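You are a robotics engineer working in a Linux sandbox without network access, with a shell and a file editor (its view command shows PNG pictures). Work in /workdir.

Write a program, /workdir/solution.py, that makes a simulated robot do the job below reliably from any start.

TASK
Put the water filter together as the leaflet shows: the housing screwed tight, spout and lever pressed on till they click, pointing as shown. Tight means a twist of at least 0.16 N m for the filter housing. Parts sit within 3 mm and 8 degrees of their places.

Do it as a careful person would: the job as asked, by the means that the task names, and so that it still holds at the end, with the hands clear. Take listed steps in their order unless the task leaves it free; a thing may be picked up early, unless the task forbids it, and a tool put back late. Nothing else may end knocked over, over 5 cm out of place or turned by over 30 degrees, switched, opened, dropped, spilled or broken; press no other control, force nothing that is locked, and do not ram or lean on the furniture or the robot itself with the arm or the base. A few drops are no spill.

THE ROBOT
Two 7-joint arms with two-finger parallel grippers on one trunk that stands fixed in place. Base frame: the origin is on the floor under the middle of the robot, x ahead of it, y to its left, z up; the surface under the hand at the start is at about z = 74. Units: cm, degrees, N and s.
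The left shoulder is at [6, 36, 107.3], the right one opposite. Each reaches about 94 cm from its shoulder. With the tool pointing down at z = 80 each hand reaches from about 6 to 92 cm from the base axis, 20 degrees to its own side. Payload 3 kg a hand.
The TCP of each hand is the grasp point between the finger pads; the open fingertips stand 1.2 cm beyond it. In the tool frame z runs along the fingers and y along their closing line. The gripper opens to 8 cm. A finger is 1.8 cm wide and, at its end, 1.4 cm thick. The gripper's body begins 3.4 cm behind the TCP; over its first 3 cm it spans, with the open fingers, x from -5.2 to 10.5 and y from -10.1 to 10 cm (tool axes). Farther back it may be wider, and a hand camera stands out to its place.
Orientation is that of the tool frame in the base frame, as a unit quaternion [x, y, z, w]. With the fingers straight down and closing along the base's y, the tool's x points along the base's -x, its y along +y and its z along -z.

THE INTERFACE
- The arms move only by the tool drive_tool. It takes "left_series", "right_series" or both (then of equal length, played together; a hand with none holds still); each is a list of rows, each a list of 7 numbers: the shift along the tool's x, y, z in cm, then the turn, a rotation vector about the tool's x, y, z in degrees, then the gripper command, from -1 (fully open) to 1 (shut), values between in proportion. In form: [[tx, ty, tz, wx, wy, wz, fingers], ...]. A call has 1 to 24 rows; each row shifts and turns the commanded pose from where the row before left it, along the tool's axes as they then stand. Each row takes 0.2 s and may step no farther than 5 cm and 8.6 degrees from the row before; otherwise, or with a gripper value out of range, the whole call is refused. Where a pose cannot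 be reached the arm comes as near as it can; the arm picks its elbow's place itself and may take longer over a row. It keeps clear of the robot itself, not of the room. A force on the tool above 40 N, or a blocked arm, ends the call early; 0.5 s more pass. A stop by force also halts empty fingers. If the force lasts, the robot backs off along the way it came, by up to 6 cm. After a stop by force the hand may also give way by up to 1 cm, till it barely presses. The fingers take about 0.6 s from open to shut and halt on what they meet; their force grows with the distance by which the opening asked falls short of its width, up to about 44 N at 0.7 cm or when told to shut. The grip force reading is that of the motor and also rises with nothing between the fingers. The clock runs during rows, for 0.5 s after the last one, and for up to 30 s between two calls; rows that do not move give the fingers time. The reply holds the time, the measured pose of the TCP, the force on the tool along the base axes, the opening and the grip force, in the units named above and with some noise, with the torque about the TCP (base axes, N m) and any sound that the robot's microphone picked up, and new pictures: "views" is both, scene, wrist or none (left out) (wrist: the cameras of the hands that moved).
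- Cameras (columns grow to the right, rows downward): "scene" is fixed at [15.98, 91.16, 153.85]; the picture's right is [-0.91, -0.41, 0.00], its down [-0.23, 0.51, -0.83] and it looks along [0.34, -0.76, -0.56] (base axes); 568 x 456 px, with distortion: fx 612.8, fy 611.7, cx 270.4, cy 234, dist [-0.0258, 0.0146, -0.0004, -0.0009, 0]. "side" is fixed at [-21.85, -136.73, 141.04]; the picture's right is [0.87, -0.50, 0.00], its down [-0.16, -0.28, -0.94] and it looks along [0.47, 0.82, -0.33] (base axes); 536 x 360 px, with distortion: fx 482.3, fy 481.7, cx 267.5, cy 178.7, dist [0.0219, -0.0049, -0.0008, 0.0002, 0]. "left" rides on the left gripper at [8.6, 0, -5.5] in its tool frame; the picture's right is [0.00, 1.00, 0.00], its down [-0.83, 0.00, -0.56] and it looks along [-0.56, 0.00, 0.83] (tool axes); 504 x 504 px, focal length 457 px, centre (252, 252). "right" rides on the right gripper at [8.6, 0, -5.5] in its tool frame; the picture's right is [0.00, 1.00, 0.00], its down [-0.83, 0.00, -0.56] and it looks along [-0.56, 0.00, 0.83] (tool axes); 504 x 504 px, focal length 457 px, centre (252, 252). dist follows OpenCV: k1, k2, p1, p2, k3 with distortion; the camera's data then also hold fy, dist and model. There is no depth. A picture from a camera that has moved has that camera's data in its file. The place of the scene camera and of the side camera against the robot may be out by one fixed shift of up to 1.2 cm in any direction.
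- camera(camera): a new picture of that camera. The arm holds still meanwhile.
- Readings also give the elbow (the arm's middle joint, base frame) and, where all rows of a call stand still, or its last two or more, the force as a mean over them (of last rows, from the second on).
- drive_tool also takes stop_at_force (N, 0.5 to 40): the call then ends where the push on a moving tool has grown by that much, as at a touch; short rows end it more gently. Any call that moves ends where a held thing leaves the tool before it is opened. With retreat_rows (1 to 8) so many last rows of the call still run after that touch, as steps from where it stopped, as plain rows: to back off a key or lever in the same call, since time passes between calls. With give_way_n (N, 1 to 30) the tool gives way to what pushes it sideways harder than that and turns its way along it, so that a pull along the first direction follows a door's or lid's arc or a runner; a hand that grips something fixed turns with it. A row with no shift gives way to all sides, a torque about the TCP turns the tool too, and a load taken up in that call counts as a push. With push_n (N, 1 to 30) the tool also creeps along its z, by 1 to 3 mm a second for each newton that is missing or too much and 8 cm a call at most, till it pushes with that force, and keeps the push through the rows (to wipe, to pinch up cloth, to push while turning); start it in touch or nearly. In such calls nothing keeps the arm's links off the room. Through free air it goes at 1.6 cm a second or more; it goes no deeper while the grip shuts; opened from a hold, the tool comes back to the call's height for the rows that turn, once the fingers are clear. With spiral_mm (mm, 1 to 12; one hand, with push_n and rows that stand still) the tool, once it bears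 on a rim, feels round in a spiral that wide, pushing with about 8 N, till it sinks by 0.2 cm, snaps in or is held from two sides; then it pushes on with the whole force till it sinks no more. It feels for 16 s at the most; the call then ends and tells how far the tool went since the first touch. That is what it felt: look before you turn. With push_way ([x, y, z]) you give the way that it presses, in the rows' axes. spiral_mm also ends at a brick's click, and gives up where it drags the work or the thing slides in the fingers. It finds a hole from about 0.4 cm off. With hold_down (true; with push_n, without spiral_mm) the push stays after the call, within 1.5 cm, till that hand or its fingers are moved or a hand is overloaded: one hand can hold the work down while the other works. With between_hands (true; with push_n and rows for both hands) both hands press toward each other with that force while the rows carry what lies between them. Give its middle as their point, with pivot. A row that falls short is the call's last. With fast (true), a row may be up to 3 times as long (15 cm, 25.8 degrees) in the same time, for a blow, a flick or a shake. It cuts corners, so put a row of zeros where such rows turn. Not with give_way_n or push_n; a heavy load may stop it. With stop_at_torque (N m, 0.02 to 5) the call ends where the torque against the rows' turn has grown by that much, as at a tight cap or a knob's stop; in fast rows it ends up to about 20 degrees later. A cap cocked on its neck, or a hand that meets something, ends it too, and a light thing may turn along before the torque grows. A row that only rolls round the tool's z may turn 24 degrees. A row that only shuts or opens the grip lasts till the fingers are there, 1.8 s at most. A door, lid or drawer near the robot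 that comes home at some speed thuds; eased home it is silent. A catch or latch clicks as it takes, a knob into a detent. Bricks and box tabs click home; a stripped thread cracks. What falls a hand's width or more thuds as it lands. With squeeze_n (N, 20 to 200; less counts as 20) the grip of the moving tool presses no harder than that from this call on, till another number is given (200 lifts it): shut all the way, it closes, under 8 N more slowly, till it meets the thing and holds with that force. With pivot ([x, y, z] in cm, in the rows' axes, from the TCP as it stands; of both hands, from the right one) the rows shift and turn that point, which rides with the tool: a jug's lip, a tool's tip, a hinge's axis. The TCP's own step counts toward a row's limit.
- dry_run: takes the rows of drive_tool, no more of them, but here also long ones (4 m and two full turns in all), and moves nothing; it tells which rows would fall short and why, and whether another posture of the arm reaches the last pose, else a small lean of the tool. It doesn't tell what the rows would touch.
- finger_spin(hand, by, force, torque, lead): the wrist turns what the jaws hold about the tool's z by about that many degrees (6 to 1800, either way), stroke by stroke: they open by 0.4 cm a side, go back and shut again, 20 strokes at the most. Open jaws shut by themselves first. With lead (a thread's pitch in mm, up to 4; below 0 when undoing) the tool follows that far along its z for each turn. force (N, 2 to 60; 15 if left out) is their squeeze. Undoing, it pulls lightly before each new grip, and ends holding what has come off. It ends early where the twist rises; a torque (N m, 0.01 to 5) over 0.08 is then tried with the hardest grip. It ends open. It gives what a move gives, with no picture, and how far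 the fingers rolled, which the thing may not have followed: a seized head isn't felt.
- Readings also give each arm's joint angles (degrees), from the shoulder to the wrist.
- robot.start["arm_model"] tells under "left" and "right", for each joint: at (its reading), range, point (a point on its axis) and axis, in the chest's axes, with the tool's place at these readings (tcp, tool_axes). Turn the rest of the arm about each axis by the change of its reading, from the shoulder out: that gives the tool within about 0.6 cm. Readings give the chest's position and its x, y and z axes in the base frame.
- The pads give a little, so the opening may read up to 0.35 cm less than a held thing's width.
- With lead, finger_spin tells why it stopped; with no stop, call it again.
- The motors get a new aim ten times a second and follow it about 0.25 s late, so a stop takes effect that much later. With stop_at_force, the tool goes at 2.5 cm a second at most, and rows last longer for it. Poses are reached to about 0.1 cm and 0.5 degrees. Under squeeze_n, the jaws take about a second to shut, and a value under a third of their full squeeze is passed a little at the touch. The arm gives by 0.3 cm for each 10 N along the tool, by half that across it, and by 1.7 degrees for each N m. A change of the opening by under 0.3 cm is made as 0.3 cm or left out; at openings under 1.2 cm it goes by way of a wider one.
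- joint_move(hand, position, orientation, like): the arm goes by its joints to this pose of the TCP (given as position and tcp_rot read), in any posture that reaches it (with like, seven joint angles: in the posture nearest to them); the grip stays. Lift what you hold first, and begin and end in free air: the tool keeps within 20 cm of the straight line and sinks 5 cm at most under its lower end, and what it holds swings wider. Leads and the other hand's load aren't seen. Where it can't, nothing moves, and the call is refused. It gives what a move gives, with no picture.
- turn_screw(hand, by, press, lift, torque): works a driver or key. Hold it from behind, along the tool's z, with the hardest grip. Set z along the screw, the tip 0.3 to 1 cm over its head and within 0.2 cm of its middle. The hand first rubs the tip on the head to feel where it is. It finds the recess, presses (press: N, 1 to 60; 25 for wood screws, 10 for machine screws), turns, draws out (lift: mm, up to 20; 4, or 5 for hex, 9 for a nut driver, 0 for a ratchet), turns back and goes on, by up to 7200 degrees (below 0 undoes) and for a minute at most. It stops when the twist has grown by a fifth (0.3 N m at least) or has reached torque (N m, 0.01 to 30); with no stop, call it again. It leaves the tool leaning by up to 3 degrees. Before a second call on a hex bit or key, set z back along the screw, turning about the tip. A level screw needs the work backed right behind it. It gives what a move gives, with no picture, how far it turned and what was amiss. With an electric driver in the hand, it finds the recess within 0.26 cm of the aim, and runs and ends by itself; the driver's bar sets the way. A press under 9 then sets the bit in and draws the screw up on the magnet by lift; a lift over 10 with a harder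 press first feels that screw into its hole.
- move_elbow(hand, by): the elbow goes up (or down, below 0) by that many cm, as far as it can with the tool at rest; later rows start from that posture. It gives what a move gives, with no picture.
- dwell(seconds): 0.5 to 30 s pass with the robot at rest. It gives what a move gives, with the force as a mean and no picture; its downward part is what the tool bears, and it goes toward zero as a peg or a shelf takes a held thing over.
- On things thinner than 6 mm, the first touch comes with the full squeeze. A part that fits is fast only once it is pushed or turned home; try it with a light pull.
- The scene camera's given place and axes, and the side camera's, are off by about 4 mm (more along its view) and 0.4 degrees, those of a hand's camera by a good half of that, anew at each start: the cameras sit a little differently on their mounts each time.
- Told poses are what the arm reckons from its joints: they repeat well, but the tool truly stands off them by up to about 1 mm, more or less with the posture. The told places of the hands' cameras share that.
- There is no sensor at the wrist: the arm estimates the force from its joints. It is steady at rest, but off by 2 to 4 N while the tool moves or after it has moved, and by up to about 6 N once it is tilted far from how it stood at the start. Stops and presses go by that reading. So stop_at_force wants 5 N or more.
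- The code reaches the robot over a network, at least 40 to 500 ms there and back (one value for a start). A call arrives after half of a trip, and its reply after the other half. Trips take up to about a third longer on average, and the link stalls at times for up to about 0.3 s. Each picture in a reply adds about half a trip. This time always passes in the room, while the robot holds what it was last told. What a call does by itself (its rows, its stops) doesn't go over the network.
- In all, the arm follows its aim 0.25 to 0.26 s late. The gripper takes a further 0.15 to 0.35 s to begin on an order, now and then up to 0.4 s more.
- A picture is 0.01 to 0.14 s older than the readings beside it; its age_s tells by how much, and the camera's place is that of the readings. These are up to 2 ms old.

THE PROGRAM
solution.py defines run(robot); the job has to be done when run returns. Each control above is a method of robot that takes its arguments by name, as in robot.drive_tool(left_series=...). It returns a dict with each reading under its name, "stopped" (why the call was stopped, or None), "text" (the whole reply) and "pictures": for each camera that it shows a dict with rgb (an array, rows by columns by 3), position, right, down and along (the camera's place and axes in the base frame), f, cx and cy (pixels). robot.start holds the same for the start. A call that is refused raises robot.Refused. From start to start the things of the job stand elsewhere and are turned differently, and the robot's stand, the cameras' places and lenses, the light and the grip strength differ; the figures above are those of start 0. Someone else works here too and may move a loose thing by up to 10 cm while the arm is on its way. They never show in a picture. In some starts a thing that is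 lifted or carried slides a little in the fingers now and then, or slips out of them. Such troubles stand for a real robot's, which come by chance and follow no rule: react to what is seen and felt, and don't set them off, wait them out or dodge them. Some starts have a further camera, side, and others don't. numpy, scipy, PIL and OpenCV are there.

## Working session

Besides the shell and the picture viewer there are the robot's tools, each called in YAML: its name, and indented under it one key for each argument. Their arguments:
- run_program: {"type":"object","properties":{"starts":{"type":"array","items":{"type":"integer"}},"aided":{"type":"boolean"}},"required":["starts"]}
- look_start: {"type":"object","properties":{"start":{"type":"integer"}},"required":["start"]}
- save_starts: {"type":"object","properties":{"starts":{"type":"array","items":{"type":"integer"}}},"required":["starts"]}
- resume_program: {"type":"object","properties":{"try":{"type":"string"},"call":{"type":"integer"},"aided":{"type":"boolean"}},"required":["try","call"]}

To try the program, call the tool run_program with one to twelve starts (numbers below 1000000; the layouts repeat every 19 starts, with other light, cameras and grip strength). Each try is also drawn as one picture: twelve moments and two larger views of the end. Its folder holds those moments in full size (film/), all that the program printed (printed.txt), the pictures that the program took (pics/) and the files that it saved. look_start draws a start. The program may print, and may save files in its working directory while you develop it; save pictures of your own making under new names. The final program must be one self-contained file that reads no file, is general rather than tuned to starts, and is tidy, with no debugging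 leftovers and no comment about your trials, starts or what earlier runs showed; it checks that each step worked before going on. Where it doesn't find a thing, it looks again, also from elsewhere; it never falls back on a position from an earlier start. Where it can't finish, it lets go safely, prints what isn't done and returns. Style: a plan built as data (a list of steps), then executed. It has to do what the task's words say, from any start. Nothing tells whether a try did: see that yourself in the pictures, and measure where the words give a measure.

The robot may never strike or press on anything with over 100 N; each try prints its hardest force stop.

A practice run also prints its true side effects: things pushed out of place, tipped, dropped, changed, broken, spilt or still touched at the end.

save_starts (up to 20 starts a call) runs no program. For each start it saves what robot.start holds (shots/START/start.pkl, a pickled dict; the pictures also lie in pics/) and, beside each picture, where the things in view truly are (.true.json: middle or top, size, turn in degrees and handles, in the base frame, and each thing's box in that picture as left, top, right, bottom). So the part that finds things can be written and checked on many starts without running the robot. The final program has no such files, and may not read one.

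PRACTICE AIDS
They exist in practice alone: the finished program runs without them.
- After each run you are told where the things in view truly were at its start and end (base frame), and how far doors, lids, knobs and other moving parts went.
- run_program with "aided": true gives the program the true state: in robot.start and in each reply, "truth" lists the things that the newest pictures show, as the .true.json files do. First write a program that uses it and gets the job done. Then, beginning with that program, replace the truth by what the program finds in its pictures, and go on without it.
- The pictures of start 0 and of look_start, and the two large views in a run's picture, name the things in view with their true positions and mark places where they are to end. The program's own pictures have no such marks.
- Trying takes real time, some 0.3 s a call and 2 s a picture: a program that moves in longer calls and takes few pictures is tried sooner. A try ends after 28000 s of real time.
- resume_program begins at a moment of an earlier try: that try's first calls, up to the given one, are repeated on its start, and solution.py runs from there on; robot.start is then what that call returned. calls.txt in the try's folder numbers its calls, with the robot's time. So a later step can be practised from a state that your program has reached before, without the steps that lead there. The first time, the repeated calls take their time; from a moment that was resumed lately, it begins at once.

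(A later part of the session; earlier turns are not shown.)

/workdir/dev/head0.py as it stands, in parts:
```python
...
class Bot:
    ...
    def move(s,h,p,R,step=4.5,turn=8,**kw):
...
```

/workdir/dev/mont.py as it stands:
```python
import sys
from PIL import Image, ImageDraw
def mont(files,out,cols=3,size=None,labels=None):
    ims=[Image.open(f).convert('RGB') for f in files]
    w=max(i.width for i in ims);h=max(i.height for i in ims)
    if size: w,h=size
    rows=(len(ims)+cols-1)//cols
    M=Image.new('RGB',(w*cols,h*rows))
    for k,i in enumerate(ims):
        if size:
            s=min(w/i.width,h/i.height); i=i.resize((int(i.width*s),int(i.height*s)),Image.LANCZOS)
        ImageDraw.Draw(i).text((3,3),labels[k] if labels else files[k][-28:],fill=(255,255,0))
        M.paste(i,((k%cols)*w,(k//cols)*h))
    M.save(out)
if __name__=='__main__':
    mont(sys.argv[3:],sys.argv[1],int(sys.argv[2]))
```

View /workdir/dev/m1.png

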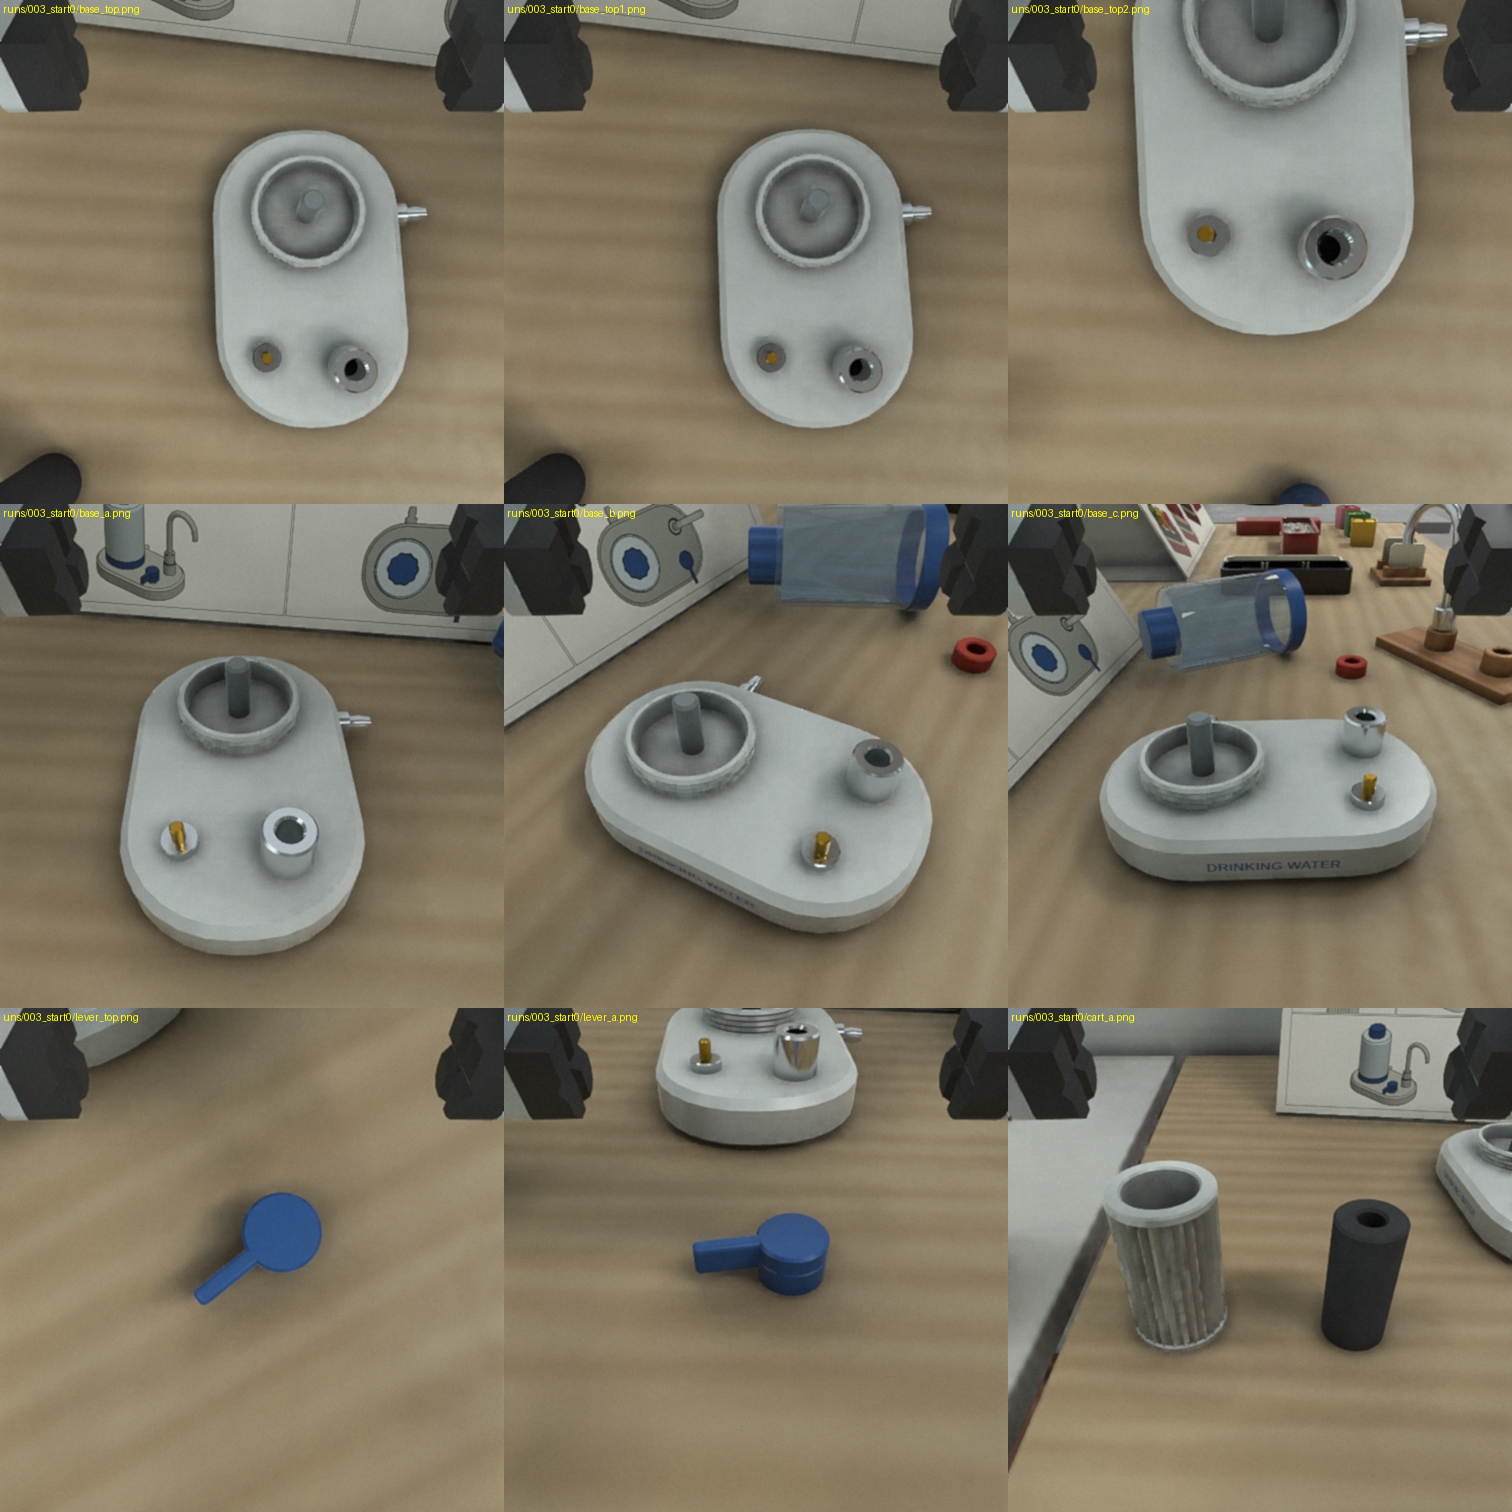

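View /workdir/dev/m2.png

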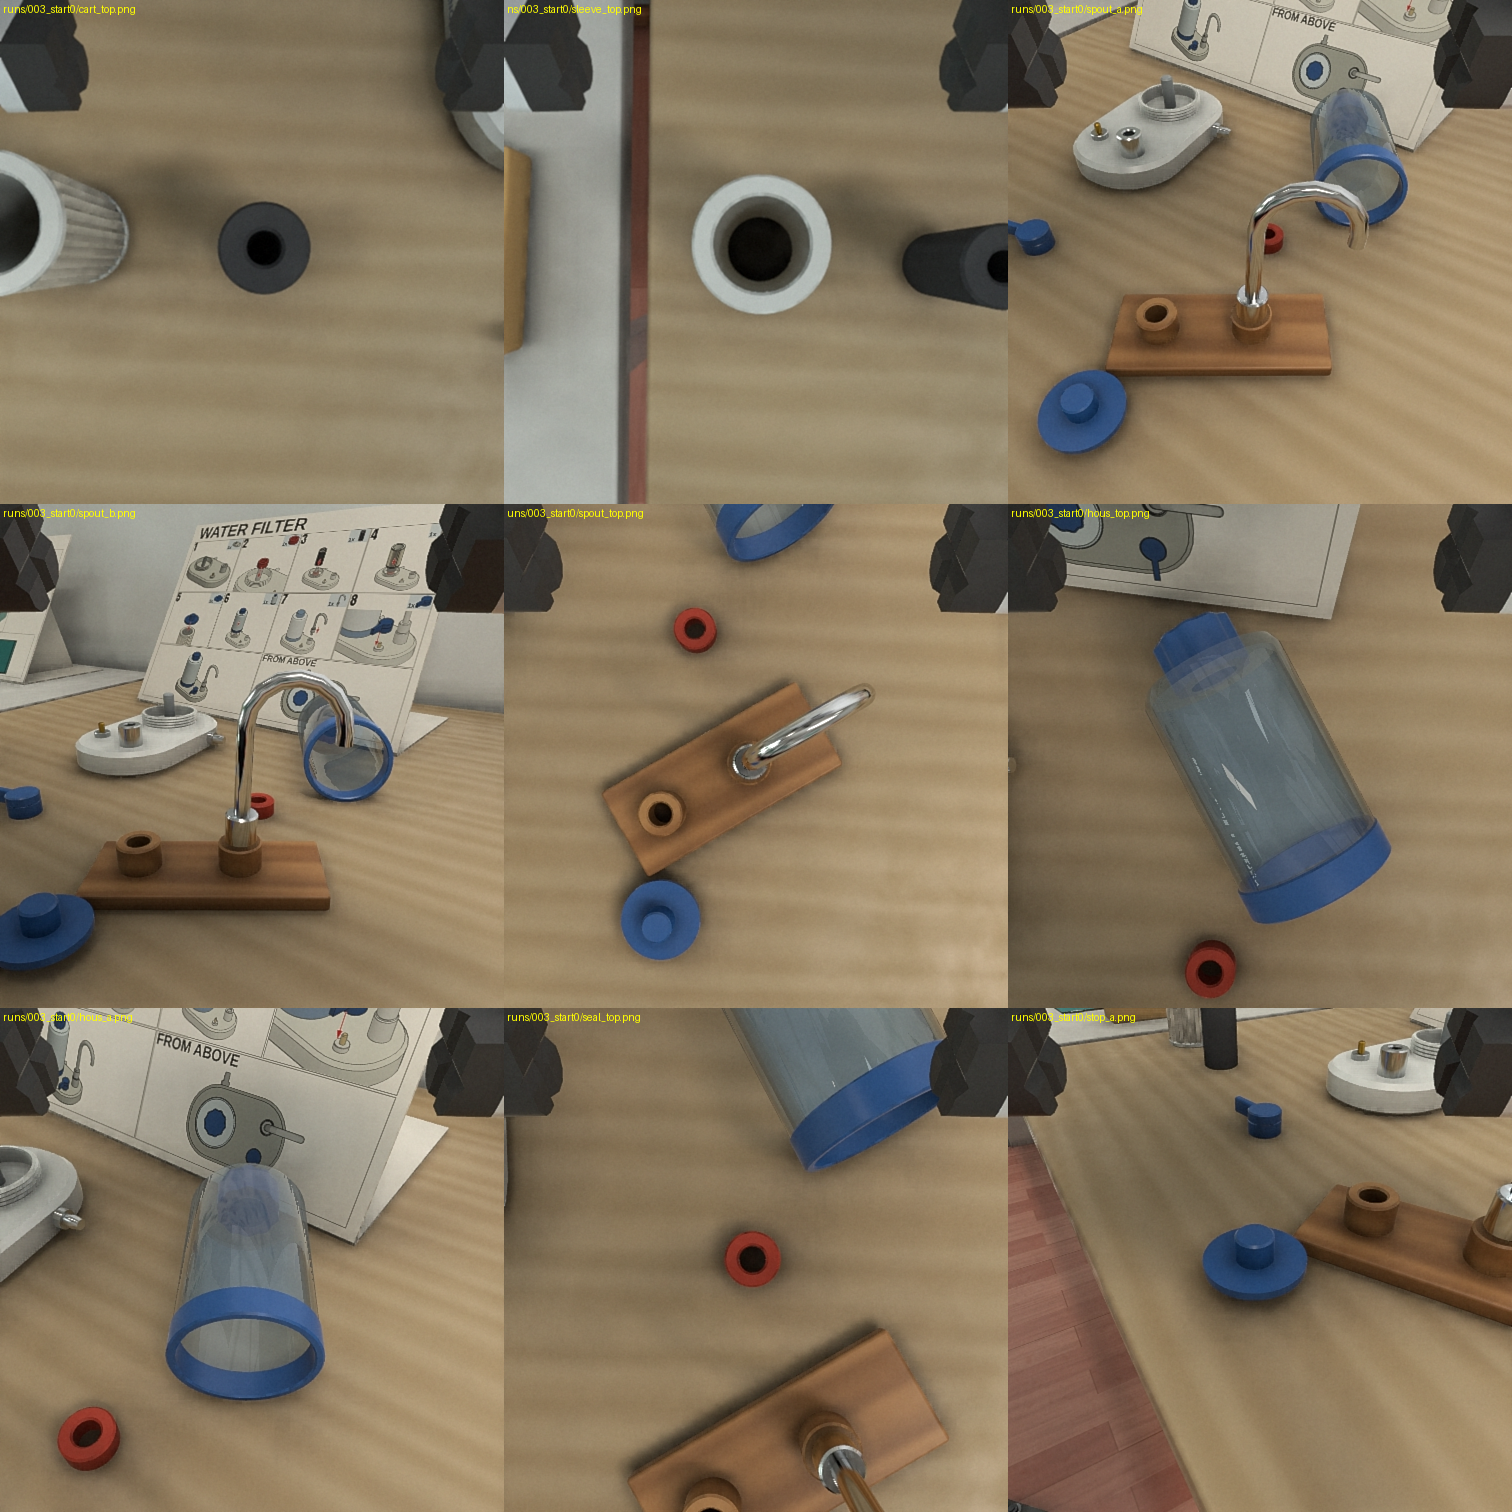

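```bash
cd /workdir; cat > dev/c1.py <<'E'
import pickle,numpy as np
from scipy.spatial.transform import Rotation as Rot
from PIL import Image
np.set_printoptions(precision=3,suppress=True,linewidth=160)
tiles=[]
for s in range(19):
    d=pickle.load(open(f'shots/{s}/start.pkl','rb'))
    for h in('left','right'):
        p=d['pictures'][h]; R=Rot.from_quat(d[h+'_tcp_rot']).as_matrix()
        C=np.array([p['right'],p['down'],p['along']]).T
        a=np.radians(34.2);N=np.array([[0,1,0],[-np.cos(a),0,-np.sin(a)],[-np.sin(a),0,np.cos(a)]]).T
        if s<8: print(s,h,R.T@(p['position']-d[h+'_position']),np.degrees(Rot.from_matrix(N.T@R.T@C).as_rotvec()),p['f'],p['cx'],p['cy'],p['rgb'].shape,d[h+'_width'],[k for k in p if k in('dist','fy')],d[h+'_tcp_rot'])
        if s<8: tiles.append(np.hstack([p['rgb'][370:,:110],p['rgb'][370:,-110:]]))
M=np.vstack([np.hstack(tiles[i:i+4]) for i in range(0,16,4)])
Image.fromarray(M).resize((M.shape[1]*3//2,M.shape[0]*3//2),Image.LANCZOS).save('dev/m1.png')
E
python3 dev/c1.py
```

```text
0 left [ 8.5   0.01 -5.46] [ 0.008 -0.005 -0.047] 457.3 252.0 252.0 (504, 504, 3) 8.01 [] [0.0, 1.0, 0.0, 0.0]
0 right [ 8.55 -0.03 -5.38] [ 0.025  0.    -0.062] 457.3 252.0 252.0 (504, 504, 3) 8.01 [] [0.0, 1.0, 0.0, 0.0]
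1 left [ 8.54   0.037 -5.47 ] [ 0.036 -0.021  0.069] 457.3 252.0 252.0 (504, 504, 3) 7.99 [] [-0.001, 1.0, 0.0, 0.0]
1 right [ 8.57 -0.04 -5.41] [0.02  0.01  0.025] 457.3 252.0 252.0 (504, 504, 3) 7.99 [] [0.0, 1.0, 0.0, 0.0]
2 left [ 8.601 -0.07  -5.413] [-0.04   0.096 -0.022] 457.3 252.0 252.0 (504, 504, 3) 7.99 [] [0.0, 1.0, 0.0, -0.001]
2 right [ 8.581  0.01  -5.393] [-0.067  0.046  0.002] 457.3 252.0 252.0 (504, 504, 3) 7.99 [] [0.0, 1.0, 0.0, -0.001]
3 left [ 8.63  0.05 -5.42] [ 0.09   0.044 -0.043] 457.3 252.0 252.0 (504, 504, 3) 8.0 [] [0.0, 1.0, 0.0, 0.0]
3 right [ 8.57  0.04 -5.39] [ 0.078  0.063 -0.034] 457.3 252.0 252.0 (504, 504, 3) 8.0 [] [0.0, 1.0, 0.0, 0.0]
4 left [ 8.54 -0.06 -5.45] [ 0.082 -0.031 -0.066] 457.3 252.0 252.0 (504, 504, 3) 8.0 [] [0.0, 1.0, 0.0, 0.0]
4 right [ 8.6   0.   -5.41] [ 0.075 -0.008 -0.038] 457.3 252.0 252.0 (504, 504, 3) 8.0 [] [0.0, 1.0, 0.0, 0.0]
5 left [ 8.601  0.054 -5.413] [-0.073 -0.059  0.004] 457.3 252.0 252.0 (504, 504, 3) 8.01 [] [-0.002, 1.0, 0.0, -0.001]
5 right [ 8.53  0.03 -5.38] [ 0.025 -0.005 -0.042] 457.3 252.0 252.0 (504, 504, 3) 8.01 [] [0.0, 1.0, 0.0, 0.0]
6 left [ 8.62  0.01 -5.45] [0.003 0.028 0.103] 457.3 252.0 252.0 (504, 504, 3) 8.0 [] [0.0, 1.0, 0.0, 0.0]
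6 right [ 8.549  0.044 -5.417] [ 0.052 -0.028  0.08 ] 457.3 252.0 252.0 (504, 504, 3) 8.0 [] [0.001, 1.0, 0.001, 0.001]
7 left [ 8.53  0.04 -5.47] [-0.065  0.003 -0.051] 457.3 252.0 252.0 (504, 504, 3) 8.0 [] [0.0, 1.0, 0.0, 0.0]
7 right [ 8.55  0.   -5.44] [-0.008 -0.024 -0.045] 457.3 252.0 252.0 (504, 504, 3) 8.0 [] [0.0, 1.0, 0.0, 0.0]
```

View /workdir/dev/m1.png

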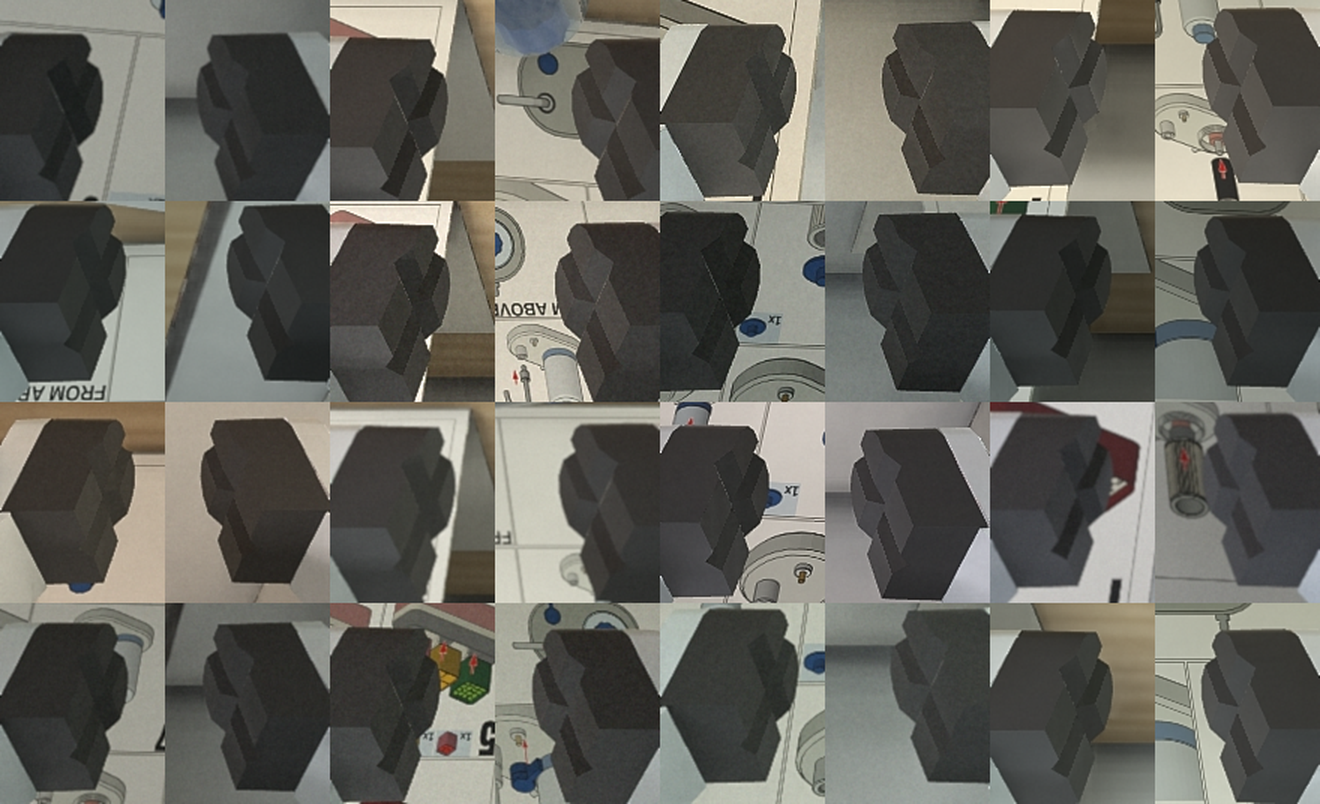

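save_starts:
  starts: [19,20,21,22,23,24,25,26,27,28,29,30,31,32,33,34,35,36,37,38]

```text
shots/19: start.pkl, pics/000_scene.true.json, pics/000_right.true.json, pics/000_left.true.json, pics/000_side.true.json
shots/20: start.pkl, pics/000_scene.true.json, pics/000_right.true.json, pics/000_left.true.json, pics/000_side.true.json
shots/21: start.pkl, pics/000_scene.true.json, pics/000_right.true.json, pics/000_left.true.json, pics/000_side.true.json
shots/22: start.pkl, pics/000_scene.true.json, pics/000_right.true.json, pics/000_left.true.json, pics/000_side.true.json
shots/23: start.pkl, pics/000_scene.true.json, pics/000_right.true.json, pics/000_left.true.json, pics/000_side.true.json
shots/24: start.pkl, pics/000_scene.true.json, pics/000_right.true.json, pics/000_left.true.json, pics/000_side.true.json
shots/25: start.pkl, pics/000_scene.true.json, pics/000_right.true.json, pics/000_left.true.json, pics/000_side.true.json
shots/26: start.pkl, pics/000_scene.true.json, pics/000_right.true.json, pics/000_left.true.json, pics/000_side.true.json
shots/27: start.pkl, pics/000_scene.true.json, pics/000_right.true.json, pics/000_left.true.json, pics/000_side.true.json
shots/28: start.pkl, pics/000_scene.true.json, pics/000_right.true.json, pics/000_left.true.json, pics/000_side.true.json
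shots/29: start.pkl, pics/000_scene.true.json, pics/000_right.true.json, pics/000_left.true.json, pics/000_side.true.json
shots/30: start.pkl, pics/000_scene.true.json, pics/000_right.true.json, pics/000_left.true.json, pics/000_side.true.json
shots/31: start.pkl, pics/000_scene.true.json, pics/000_right.true.json, pics/000_left.true.json, pics/000_side.true.json
shots/32: start.pkl, pics/000_scene.true.json, pics/000_right.true.json, pics/000_left.true.json, pics/000_side.true.json
shots/33: start.pkl, pics/000_scene.true.json, pics/000_right.true.json, pics/000_left.true.json, pics/000_side.true.json
shots/34: start.pkl, pics/000_scene.true.json, pics/000_right.true.json, pics/000_left.true.json, pics/000_side.true.json
shots/35: start.pkl, pics/000_scene.true.json, pics/000_right.true.json, pics/000_left.true.json, pics/000_side.true.json
shots/36: start.pkl, pics/000_scene.true.json, pics/000_right.true.json, pics/000_left.true.json, pics/000_side.true.json
shots/37: start.pkl, pics/000_scene.true.json, pics/000_right.true.json, pics/000_left.true.json, pics/000_side.true.json
shots/38: start.pkl, pics/000_scene.true.json, pics/000_right.true.json, pics/000_left.true.json, pics/000_side.true.json
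```

```bash
cd /workdir; python3 - <<'E'
import json
for s in range(20):
    a=json.load(open(f'shots/{s%19}/pics/000_scene.true.json'))['things']
    b=json.load(open(f'shots/{s+19}/pics/000_scene.true.json'))['things']
    A={x['name']:x for x in a};B={x['name']:x for x in b}
    print(s+19,[ (n,A[n]['centre'],B[n]['centre'],B[n].get('tilt')) for n in A if n in B and n!='divider' and 'centre' in A[n] and (A[n]['centre']!=B[n]['centre'] or A[n].get('tilt')==26)], len(__import__('glob').glob(f'shots/{s+19}/pics/*side.png')))
E
python3 - <<'E'
s=open('/workdir/dev/head0.py').read()
s+='''
def run(robot):
    b=Bot(robot); log=[]
    def al(az,el): 
        az,el=np.radians([az,el]); return [np.cos(az)*np.cos(el),np.sin(az)*np.cos(el),-np.sin(el)]
    def snap(h,name):
        o=robot.camera(camera=h); log.append((name,h,dict(b.last,pictures=None,text=None),o['pictures'][h]))
    def look(h,c,d,a,name):
        o=b.look(h,c,d,a,name); log.append((name,h,dict(b.last,pictures=None,text=None),o['pictures'][h]))
    D=np.diag([-1.,1,-1])
    def Rz(a): return Rot.from_euler('z',a,degrees=True).as_matrix()
    b.move('left',np.array([50,12,100.]),D)
    for a in (0,90,-90,-45):
        b.move('left',np.array([50,12,100.]),Rz(a)@D)
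        look('right',[50,12,106],38,al(90,12),f'hand{a}')
    b.move('left',np.array([50,12,100.]),D)
    b.grip['left']=0; b.move('left',np.array([50,12,100.]),D); robot.dwell(seconds=1); snap('left','half')
    look('right',[50,12,101],20,al(90,12),f'fing0')
    b.move('left',np.array([50,12,100.]),Rz(90)@D)
    look('right',[50,12,101],20,al(90,12),f'fing90')
    b.move('left',np.array([50,12,100.]),D)
    b.grip['left']=1; b.move('left',np.array([50,12,100.]),D); robot.dwell(seconds=1); snap('left','shut')
    b.grip['left']=-1
    b.move('right',np.array([45,-40,110.]),D)
    c=np.array([53.6,5.1,77])
    for az,el,d in [(0,89,26),(0,56,24),(40,56,24),(80,56,24),(40,75,22),(-40,56,24),(-80,56,24),(-120,56,24),(-160,56,24),(-120,75,22),(-90,35,24),(-45,35,24),(-45,75,22)]:
        look('left',c,d,al(az,el),f'base_{az}_{el}')
    b.move('left',np.array([45,25,105.]),D)
    for nm,c,d in (('lever',[38.1,19.1,75],24),('sleeve',[55.8,27.7,79],24),('cart',[28.8,12.6,78],24)):
        for az,el in [(-40,85),(-40,55),(-100,55)]:
            look('left',c,d,al(az,el),f'{nm}_{az}_{el}')
    b.move('left',np.array([45,40,110.]),D)
    for nm,c,d,vs in (('stop',[51.5,-22.8,75],22,[(0,85),(90,56),(140,56),(170,56)]),('spout',[37.2,-25,81],26,[(170,56),(120,56),(60,56),(30,80),(0,50),(20,35)]),('hous',[32.8,0,77.6],26,[(42,85),(42,56),(132,56),(180,56),(90,70)])):
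        for az,el in vs:
            look('right',c,d,al(az,el),f'{nm}_{az}_{el}')
    pickle.dump(log,open('log.pkl','wb'))
'''
open('/workdir/solution.py','w').write(s)
E
```

```text
19 [] 1
20 [('water filter base', [53.6, 5.1, 76.9], [53.6, 5.0, 76.9], 0), ('carbon cartridge', [28.8, 12.6, 77.6], [28.8, 12.5, 77.6], 0), ('filter housing', [32.8, 0.0, 77.6], [32.8, -0.1, 77.6], 90), ('filter spout', [37.2, -26.1, 81.1], [37.2, -26.2, 81.1], 3), ('filter lever', [38.1, 19.1, 74.9], [38.1, 19.0, 74.9], 0), ('spout stand', [37.1, -21.4, 75.3], [37.1, -21.5, 75.3], 0), ('leaflet', [76.7, -8.2, 87.3], [76.7, -8.3, 87.3], 0)] 1
21 [] 1
22 [] 1
23 [] 1
24 [] 1
25 [('filter spout', [56.8, -27.2, 81.1], [56.8, -27.3, 81.1], 3), ('filter lever', [49.7, 13.2, 74.9], [49.8, 13.2, 74.9], 0), ('leaflet', [92.3, 2.7, 87.3], [92.3, 2.6, 87.3], 0)] 1
26 [] 1
27 [('carbon cartridge', [45.7, 36.8, 77.6], [45.7, 36.7, 77.6], 0)] 1
28 [('leaflet', [77.6, 11.5, 87.3], [75.4, -60.0, 87.3], 0)] 1
29 [] 1
30 [] 1
31 [('rubber seal', [46.8, 13.2, 74.6], [46.8, 13.1, 74.6], 0), ('cartridge stopper', [39.5, 3.9, 75.4], [39.5, 3.9, 75.4], 26)] 1
32 [] 1
33 [('filter housing', [48.0, -30.0, 77.6], [48.0, -30.1, 77.6], 90), ('filter spout', [32.3, -32.6, 81.1], [32.2, -32.6, 81.1], 3)] 1
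34 [('pleated sleeve', [70.4, 21.3, 78.2], [70.5, 21.2, 78.2], 0), ('spout stand', [49.6, -7.4, 75.3], [49.5, -7.4, 75.3], 0)] 1
35 [] 1
36 [('rubber seal', [46.6, 11.0, 74.6], [46.6, 11.1, 74.6], 0), ('carbon cartridge', [41.5, -13.0, 77.6], [41.6, -13.0, 77.6], 0), ('filter housing', [54.7, -37.7, 77.6], [54.8, -37.7, 77.6], 90), ('spout stand', [40.0, -24.6, 75.3], [40.1, -24.6, 75.3], 0), ('leaflet', [80.1, -4.6, 87.3], [80.1, -4.5, 87.3], 0)] 1
37 [('water filter base', [59.2, -7.9, 76.9], [59.2, -7.8, 76.9], 0), ('rubber seal', [55.6, 26.1, 74.6], [55.5, 26.1, 74.6], 0), ('carbon cartridge', [61.5, 18.1, 77.6], [61.4, 18.1, 77.6], 0), ('filter spout', [41.1, -25.6, 81.1], [41.1, -25.5, 81.1], 3), ('filter lever', [57.0, 6.5, 74.9], [57.0, 6.6, 74.9], 0), ('spout stand', [39.7, -21.1, 75.3], [39.8, -21.1, 75.3], 0)] 1
38 [] 1
```

run_program:
  starts: [1]

```text
start 1: the program ran to its end; ended at 144 s after 103 calls; force stops 1, the hardest at 45 N; side effects: none; picture: runs/005_start1/film.png
truly, at the start (base frame, cm): water filter base middle [53.6, 5.1, 76.9], turned -115.0 degrees; rubber seal middle [37.3, 25.8, 74.6], turned -2.0 degrees; carbon cartridge middle [28.8, 12.6, 77.6], turned 120.0 degrees; pleated sleeve middle [55.8, 27.7, 78.2], turned -58.0 degrees; cartridge stopper middle [51.5, -22.8, 75.3], turned 180.0 degrees; filter housing middle [32.8, 0.0, 77.6], turned 42.0 degrees; filter spout middle [37.2, -26.1, 81.1], turned -89.0 degrees; filter lever middle [38.1, 19.1, 74.9], turned 124.0 degrees; upper tier middle [52.5, -40.0, 75.6], turned -180.0 degrees; spout stand middle [37.1, -21.4, 75.3], turned -89.0 degrees; leaflet middle [76.7, -8.2, 87.3], turned -88.0 degrees; divider middle [36.5, -42.9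, 77.0], turned -180.0 degrees; divider rack middle [36.5, -45.0, 75.1], turned -90.0 degrees; sesame brittle packet middle [43.5, 41.8, 75.3], turned -2.0 degrees; inner lid middle [52.5, -49.5, 74.9], turned -180.0 degrees
truly, at the end (base frame, cm): water filter base middle [53.6, 5.1, 76.9], turned -115.0 degrees; rubber seal middle [37.3, 25.8, 74.6], turned -2.0 degrees; carbon cartridge middle [28.8, 12.6, 77.6], turned 120.0 degrees; pleated sleeve middle [55.8, 27.7, 78.2], turned -58.0 degrees; cartridge stopper middle [51.5, -22.8, 75.3], turned 180.0 degrees; filter housing middle [32.8, 0.0, 77.6], turned 42.0 degrees; filter spout middle [37.2, -26.1, 81.1], turned -89.0 degrees; filter lever middle [38.1, 19.1, 74.9], turned 124.0 degrees; spout stand middle [37.1, -21.4, 75.3], turned -89.0 degrees; sesame brittle packet middle [43.5, 41.8, 75.3], turned -2.0 degrees; teal mailer right inner wall middle [38.5, 51.8, 74.1], turned to 0.0 degrees (shut 90.0, open 0.0); teal mailer right wall top middle [38.5, 54.8, 74.1], turned to 0.0 degrees (shut 90.0, open 0.0); teal mailer right back ear middle [46.4, 58.4, 74.1], turned to 0.0 degrees (shut 90.0, open 0.0); teal mailer right outer wall middle [38.5, 57.8, 74.1], turned to -0.0 degrees (shut 90.0, open 0.0); teal mailer right lid wing middle [54.5, 59.7, 74.1], turned to 0.0 degrees (shut 90.0, open 0.0); teal mailer right front ear middle [30.6, 58.4, 74.1], turned to -0.0 degrees (shut 90.0, open 0.0)
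truly, parts that move: teal mailer right inner wall turns from 90 (shut) to 0 (open) degrees: 0 at the start, 0 to 0 on the way, 0 at the end; teal mailer right wall top turns from 90 (shut) to 0 (open) degrees: 0 at the start, 0 to 0 on the way, 0 at the end; teal mailer right outer wall turns from 90 (shut) to 0 (open) degrees: -0 at the start, -0 to -0 on the way, -0 at the end; teal mailer right lid wing turns from 90 (shut) to 0 (open) degrees: 0 at the start, 0 to 0 on the way, 0 at the end; teal mailer right back ear turns from 90 (shut) to 0 (open) degrees: 0 at the start, 0 to 0 on the way, 0 at the end; teal mailer right front ear turns from 90 (shut) to 0 (open) degrees: -0 at the start, -0 to -0 on the way, -0 at the end
 [-0.01 -0.05 -0.  ] 0.26 None 85.6 [22.9, 21.2, -8.4, 108.1, -9.3, 77.6, -21.4]
left -> [51.9  30.97 93.28] err [-0.    0.01  0.04] 0.67 None 87.7 [17.0, -2.2, -10.9, 144.4, 0.3, 36.9, -34.8]
left -> [56.68 32.71 93.28] err [ 0.07  0.07 -0.03] 0.26 None 90.6 [14.1, 5.3, -10.6, 134.7, 2.5, 40.4, -98.1]
left -> [30.89 10.84 92.91] err [ 0.03 -0.06 -0.04] 0.36 None 93.8 [32.9, -2.6, 11.5, 142.4, 2.6, 69.6, 2.8]
left -> [24.9  15.87 92.28] err [-0.02 -0.02 -0.05] 0.43 None 97.1 [5.7, -51.1, 55.6, 173.8, 52.8, 53.8, -28.8]
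left -> [29.68 17.61 92.28] err [-0.03  0.06  0.01] 0.5 None 99.9 [3.1, -36.6, 43.5, 170.8, 37.5, 44.1, -88.6]
left -> [ 45.  40. 110.] err [-0.25  0.17  0.06] 0.73 None 103.8 [-47.6, -36.9, 36.0, 142.6, 22.1, 69.9, -24.6]
right -> [ 54.41 -22.8   87.92] err [0.07 0.05 0.07] 0.37 None 105.9 [7.5, 23.8, 6.0, 113.6, 4.0, 71.2, 11.3]
right -> [ 51.5  -26.52  87.71] err [-0.12 -0.04  0.  ] 0.62 None 109.6 [-2.9, 6.3, 14.2, 144.6, -2.6, 29.2, -76.7]
right -> [ 54.35 -25.19  87.71] err [ 0.13 -0.02 -0.05] 0.21 None 112.3 [-6.6, 11.1, 18.6, 138.1, -7.2, 31.6, -122.2]
right -> [ 55.16 -23.45  87.71] err [-0.05  0.05  0.  ] 0.21 None 114.4 [-9.1, 12.7, 22.8, 136.2, -9.7, 32.2, -148.5]
right -> [ 43.07 -26.03  97.02] err [-0.03 -0.04 -0.07] 0.59 None 116.7 [-6.5, -21.3, 22.6, 156.2, 11.8, 43.8, -163.5]
right -> [ 40.18 -30.16  97.02] err [0.   0.06 0.08] 0.29 None 119.6 [-13.7, -29.5, 25.8, 161.7, 16.9, 46.6, -122.4]
right -> [ 34.22 -30.16  97.02] err [ 0.02 -0.07 -0.05] 0.17 None 122.6 [-18.2, -47.0, 35.4, 170.2, 30.7, 55.2, -71.1]
right -> [ 38.13 -24.46  98.06] err [-0.07  0.05  0.08] 0.16 None 124.9 [-41.3, -29.3, 61.5, 145.0, 18.3, 75.6, -27.4]
right -> [ 29.6  -25.    96.31] err [ 0.09  0.   -0.07] 0.32 None 127.8 [-28.1, -94.1, 66.3, 173.7, 69.3, 90.9, -22.2]
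right -> [ 26.58 -28.87  93.83] err [3.02 3.8  2.41] 24.22 None 129.3 [-29.8, -98.8, 67.7, 173.6, 71.2, 95.4, -24.1]
right -> [34.7   1.71 94.5 ] err [-0.07 -0.02  0.16] 0.53 None 132.0 [-58.3, -64.1, 91.9, 113.4, 51.6, 103.4, -31.6]
right -> [28.37 -3.99 93.62] err [-0.01  0.07 -0.01] 0.63 None 134.0 [-24.4, -71.8, 79.0, 149.8, 71.5, 80.1, -35.8]
right -> [36.79 -4.43 93.62] err [ 0.01 -0.04 -0.04] 0.49 None 137.6 [-39.5, -56.3, 83.8, 142.2, 63.4, 67.2, -130.5]
right -> [38.76 -0.   93.62] err [ 0.01  0.02 -0.  ] 0.42 None 140.0 [-45.7, -47.9, 90.4, 134.2, 56.7, 61.8, -170.9]
right -> [32.8  -1.9  94.59] err [0.02 0.02 0.04] 0.28 None 143.7 [-36.9, -69.8, 83.6, 135.1, 57.3, 82.5, -79.2]
```

```bash
cd /workdir; R=runs/005_start1; grep -v " None " $R/printed.txt | head; python3 dev/mont.py dev/m1.png 4 $R/hand{0,90,-90,-45}.png $R/fing{0,90}.png $R/base_{0_89,-90_35}.png; sed -n 1,32p $R/printed.txt | cut -c1-170
```

```text
left -> [ 50.  12. 100.] err [-1.12 -1.12  0.  ] 58.88 stopped in row 7 (left hand): the force on the tool passed its limit at 45 N (the readings are from after the stop) (hand on the other arm); the commanded pose is now the measured one 30.8 [16.0, -4.6, 15.0, 135.7, -2.3, 46.6, 63.7]
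left -> [ 50.  12. 100.] err [-0.02  0.03 -0.05] 0.34 None 1.5 [17.0, -2.9, 11.6, 133.3, 0.6, 49.5, 28.4]
left -> [ 50.  12. 100.] err [-0.05 -0.01  0.09] 0.34 None 2.4 [17.0, -3.0, 11.6, 133.1, 0.8, 49.8, 27.7]
right -> [ 50.   -15.16 115.88] err [ 0.   -0.05 -0.01] 0.41 None 5.7 [36.4, -20.7, -21.4, 133.9, 41.2, 59.1, -94.5]
left -> [ 50.  12. 100.] err [ 0.02 -0.01 -0.04] 0.3 None 9.4 [14.6, -2.7, 13.9, 133.0, 1.2, 49.9, 117.9]
right -> [ 50.   -15.16 115.88] err [ 0.05  0.03 -0.  ] 0.39 None 10.4 [36.3, -20.3, -21.4, 133.4, 40.8, 59.8, -94.1]
left -> [ 50.  12. 100.] err [ 0.01 -0.02 -0.03] 0.3 None 16.2 [18.3, -2.7, 10.3, 133.0, 0.4, 49.8, -61.8]
right -> [ 50.   -15.16 115.88] err [ 0.02  0.02 -0.  ] 0.42 None 17.1 [36.5, -20.3, -21.7, 133.5, 41.5, 59.9, -94.6]
left -> [ 50.  12. 100.] err [ 0.05  0.02 -0.03] 0.33 None 19.7 [17.1, -2.9, 11.4, 133.3, 1.0, 49.2, -17.3]
right -> [ 50.   -15.16 115.88] err [-0.08 -0.03  0.01] 0.28 None 20.6 [36.2, -20.7, -21.3, 133.8, 41.0, 59.4, -93.9]
left -> [ 50.  12. 100.] err [ 0.   -0.02 -0.03] 0.51 None 23.0 [15.9, -2.8, 12.7, 133.1, 0.5, 49.7, 28.7]
left -> [ 50.  12. 100.] err [-0.07 -0.02  0.  ] 0.41 None 24.5 [16.0, -2.9, 12.7, 133.1, 0.6, 49.7, 27.9]
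right -> [ 50.     2.45 107.14] err [ 0.   -0.02  0.01] 0.17 None 28.3 [46.5, -1.5, -11.2, 128.1, 58.5, 41.2, -96.5]
left -> [ 50.  12. 100.] err [-1.12 -1.12  0.  ] 58.88 stopped in row 7 (left hand): the force on the tool passed its limit at 45 N (the readings are from after the stop)
right -> [ 50.     2.45 107.14] err [ 0.42 -0.14  0.17] 0.81 None 31.8 [46.2, -1.4, -11.1, 127.8, 58.4, 40.8, -96.2]
left -> [ 50.  12. 100.] err [0.36 0.09 0.09] 1.54 None 33.8 [15.8, -2.1, 12.4, 131.8, 1.3, 51.2, 28.4]
left -> [ 50.  12. 100.] err [-0.05  0.05  0.03] 0.53 None 35.3 [15.9, -2.9, 12.5, 133.2, 1.1, 49.7, 28.2]
right -> [ 45. -40. 110.] err [-0.15  0.   -0.04] 0.54 None 40.8 [-1.5, -29.3, -4.0, 143.5, -1.7, 65.5, -4.2]
left -> [57.33  5.1  93.68] err [0.04 0.02 0.11] 0.26 None 42.5 [16.1, 36.2, 13.0, 85.6, 7.4, 88.4, 26.4]
left -> [48.76  5.1  91.37] err [ 0.01  0.05 -0.1 ] 0.12 None 44.8 [23.1, 10.4, 12.7, 131.4, -3.6, 38.7, 38.3]
left -> [49.89  1.99 91.37] err [-0.   -0.07 -0.01] 0.2 None 47.2 [29.1, 14.1, 8.8, 125.6, -3.1, 40.5, 80.0]
left -> [52.76  0.33 91.37] err [-0.01  0.01  0.02] 0.26 None 49.7 [34.2, 18.4, 3.2, 118.9, -1.3, 42.4, 118.3]
left -> [54.07  5.5  90.23] err [-0.02 -0.04 -0.03] 0.57 None 52.1 [15.3, 20.9, 13.3, 117.0, 17.3, 51.2, 55.8]
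left -> [49.89  8.21 91.37] err [ 0.03  0.09 -0.01] 0.21 None 55.6 [13.3, 9.4, 18.8, 133.0, -5.0, 38.5, -4.2]
left -> [52.76  9.87 91.37] err [ 0.02 -0.03  0.07] 0.3 None 57.8 [7.8, 12.0, 21.4, 129.5, -7.2, 39.8, -45.4]
left -> [56.02  9.29 91.37] err [ 0.06 -0.03 -0.02] 0.12 None 60.3 [3.2, 17.3, 25.3, 122.9, -11.4, 41.9, -83.9]
left -> [58.15  6.76 91.37] err [-0.01  0.07 -0.07] 0.42 None 62.8 [-0.6, 23.0, 31.0, 116.5, -16.5, 44.4, -119.9]
left -> [53.29  4.56 90.23] err [0.03 0.02 0.01] 0.48 None 65.2 [19.3, 19.8, 19.3, 119.6, -34.5, 50.0, -57.4]
left -> [53.6  14.77 88.68] err [-0.02 -0.11  0.07] 0.07 None 67.9 [-12.6, 13.5, 34.0, 137.1, 27.6, 26.9, -94.0]
left -> [46.76 11.94 88.68] err [-0.07  0.03 -0.02] 0.24 None 70.4 [3.1, 5.3, 31.7, 153.2, 33.0, 2.3, -43.5]
left -> [54.04  4.66 90.23] err [ 0.04 -0.01 -0.02] 0.5 None 72.7 [24.2, 27.2, 11.2, 104.5, -9.4, 68.2, -4.7]
left -> [ 45.  25. 105.] err [ 0.12  0.07 -0.09] 0.38 None 75.5 [12.4, -23.3, 3.0, 146.3, 1.9, 57.0, 14.1]
left -> [40.19 17.34 89.91] err [-0.1  -0.    0.06] 0.59 None 77.6 [20.8, 6.0, 9.9, 136.8, -6.3, 66.6, -5.4]
```

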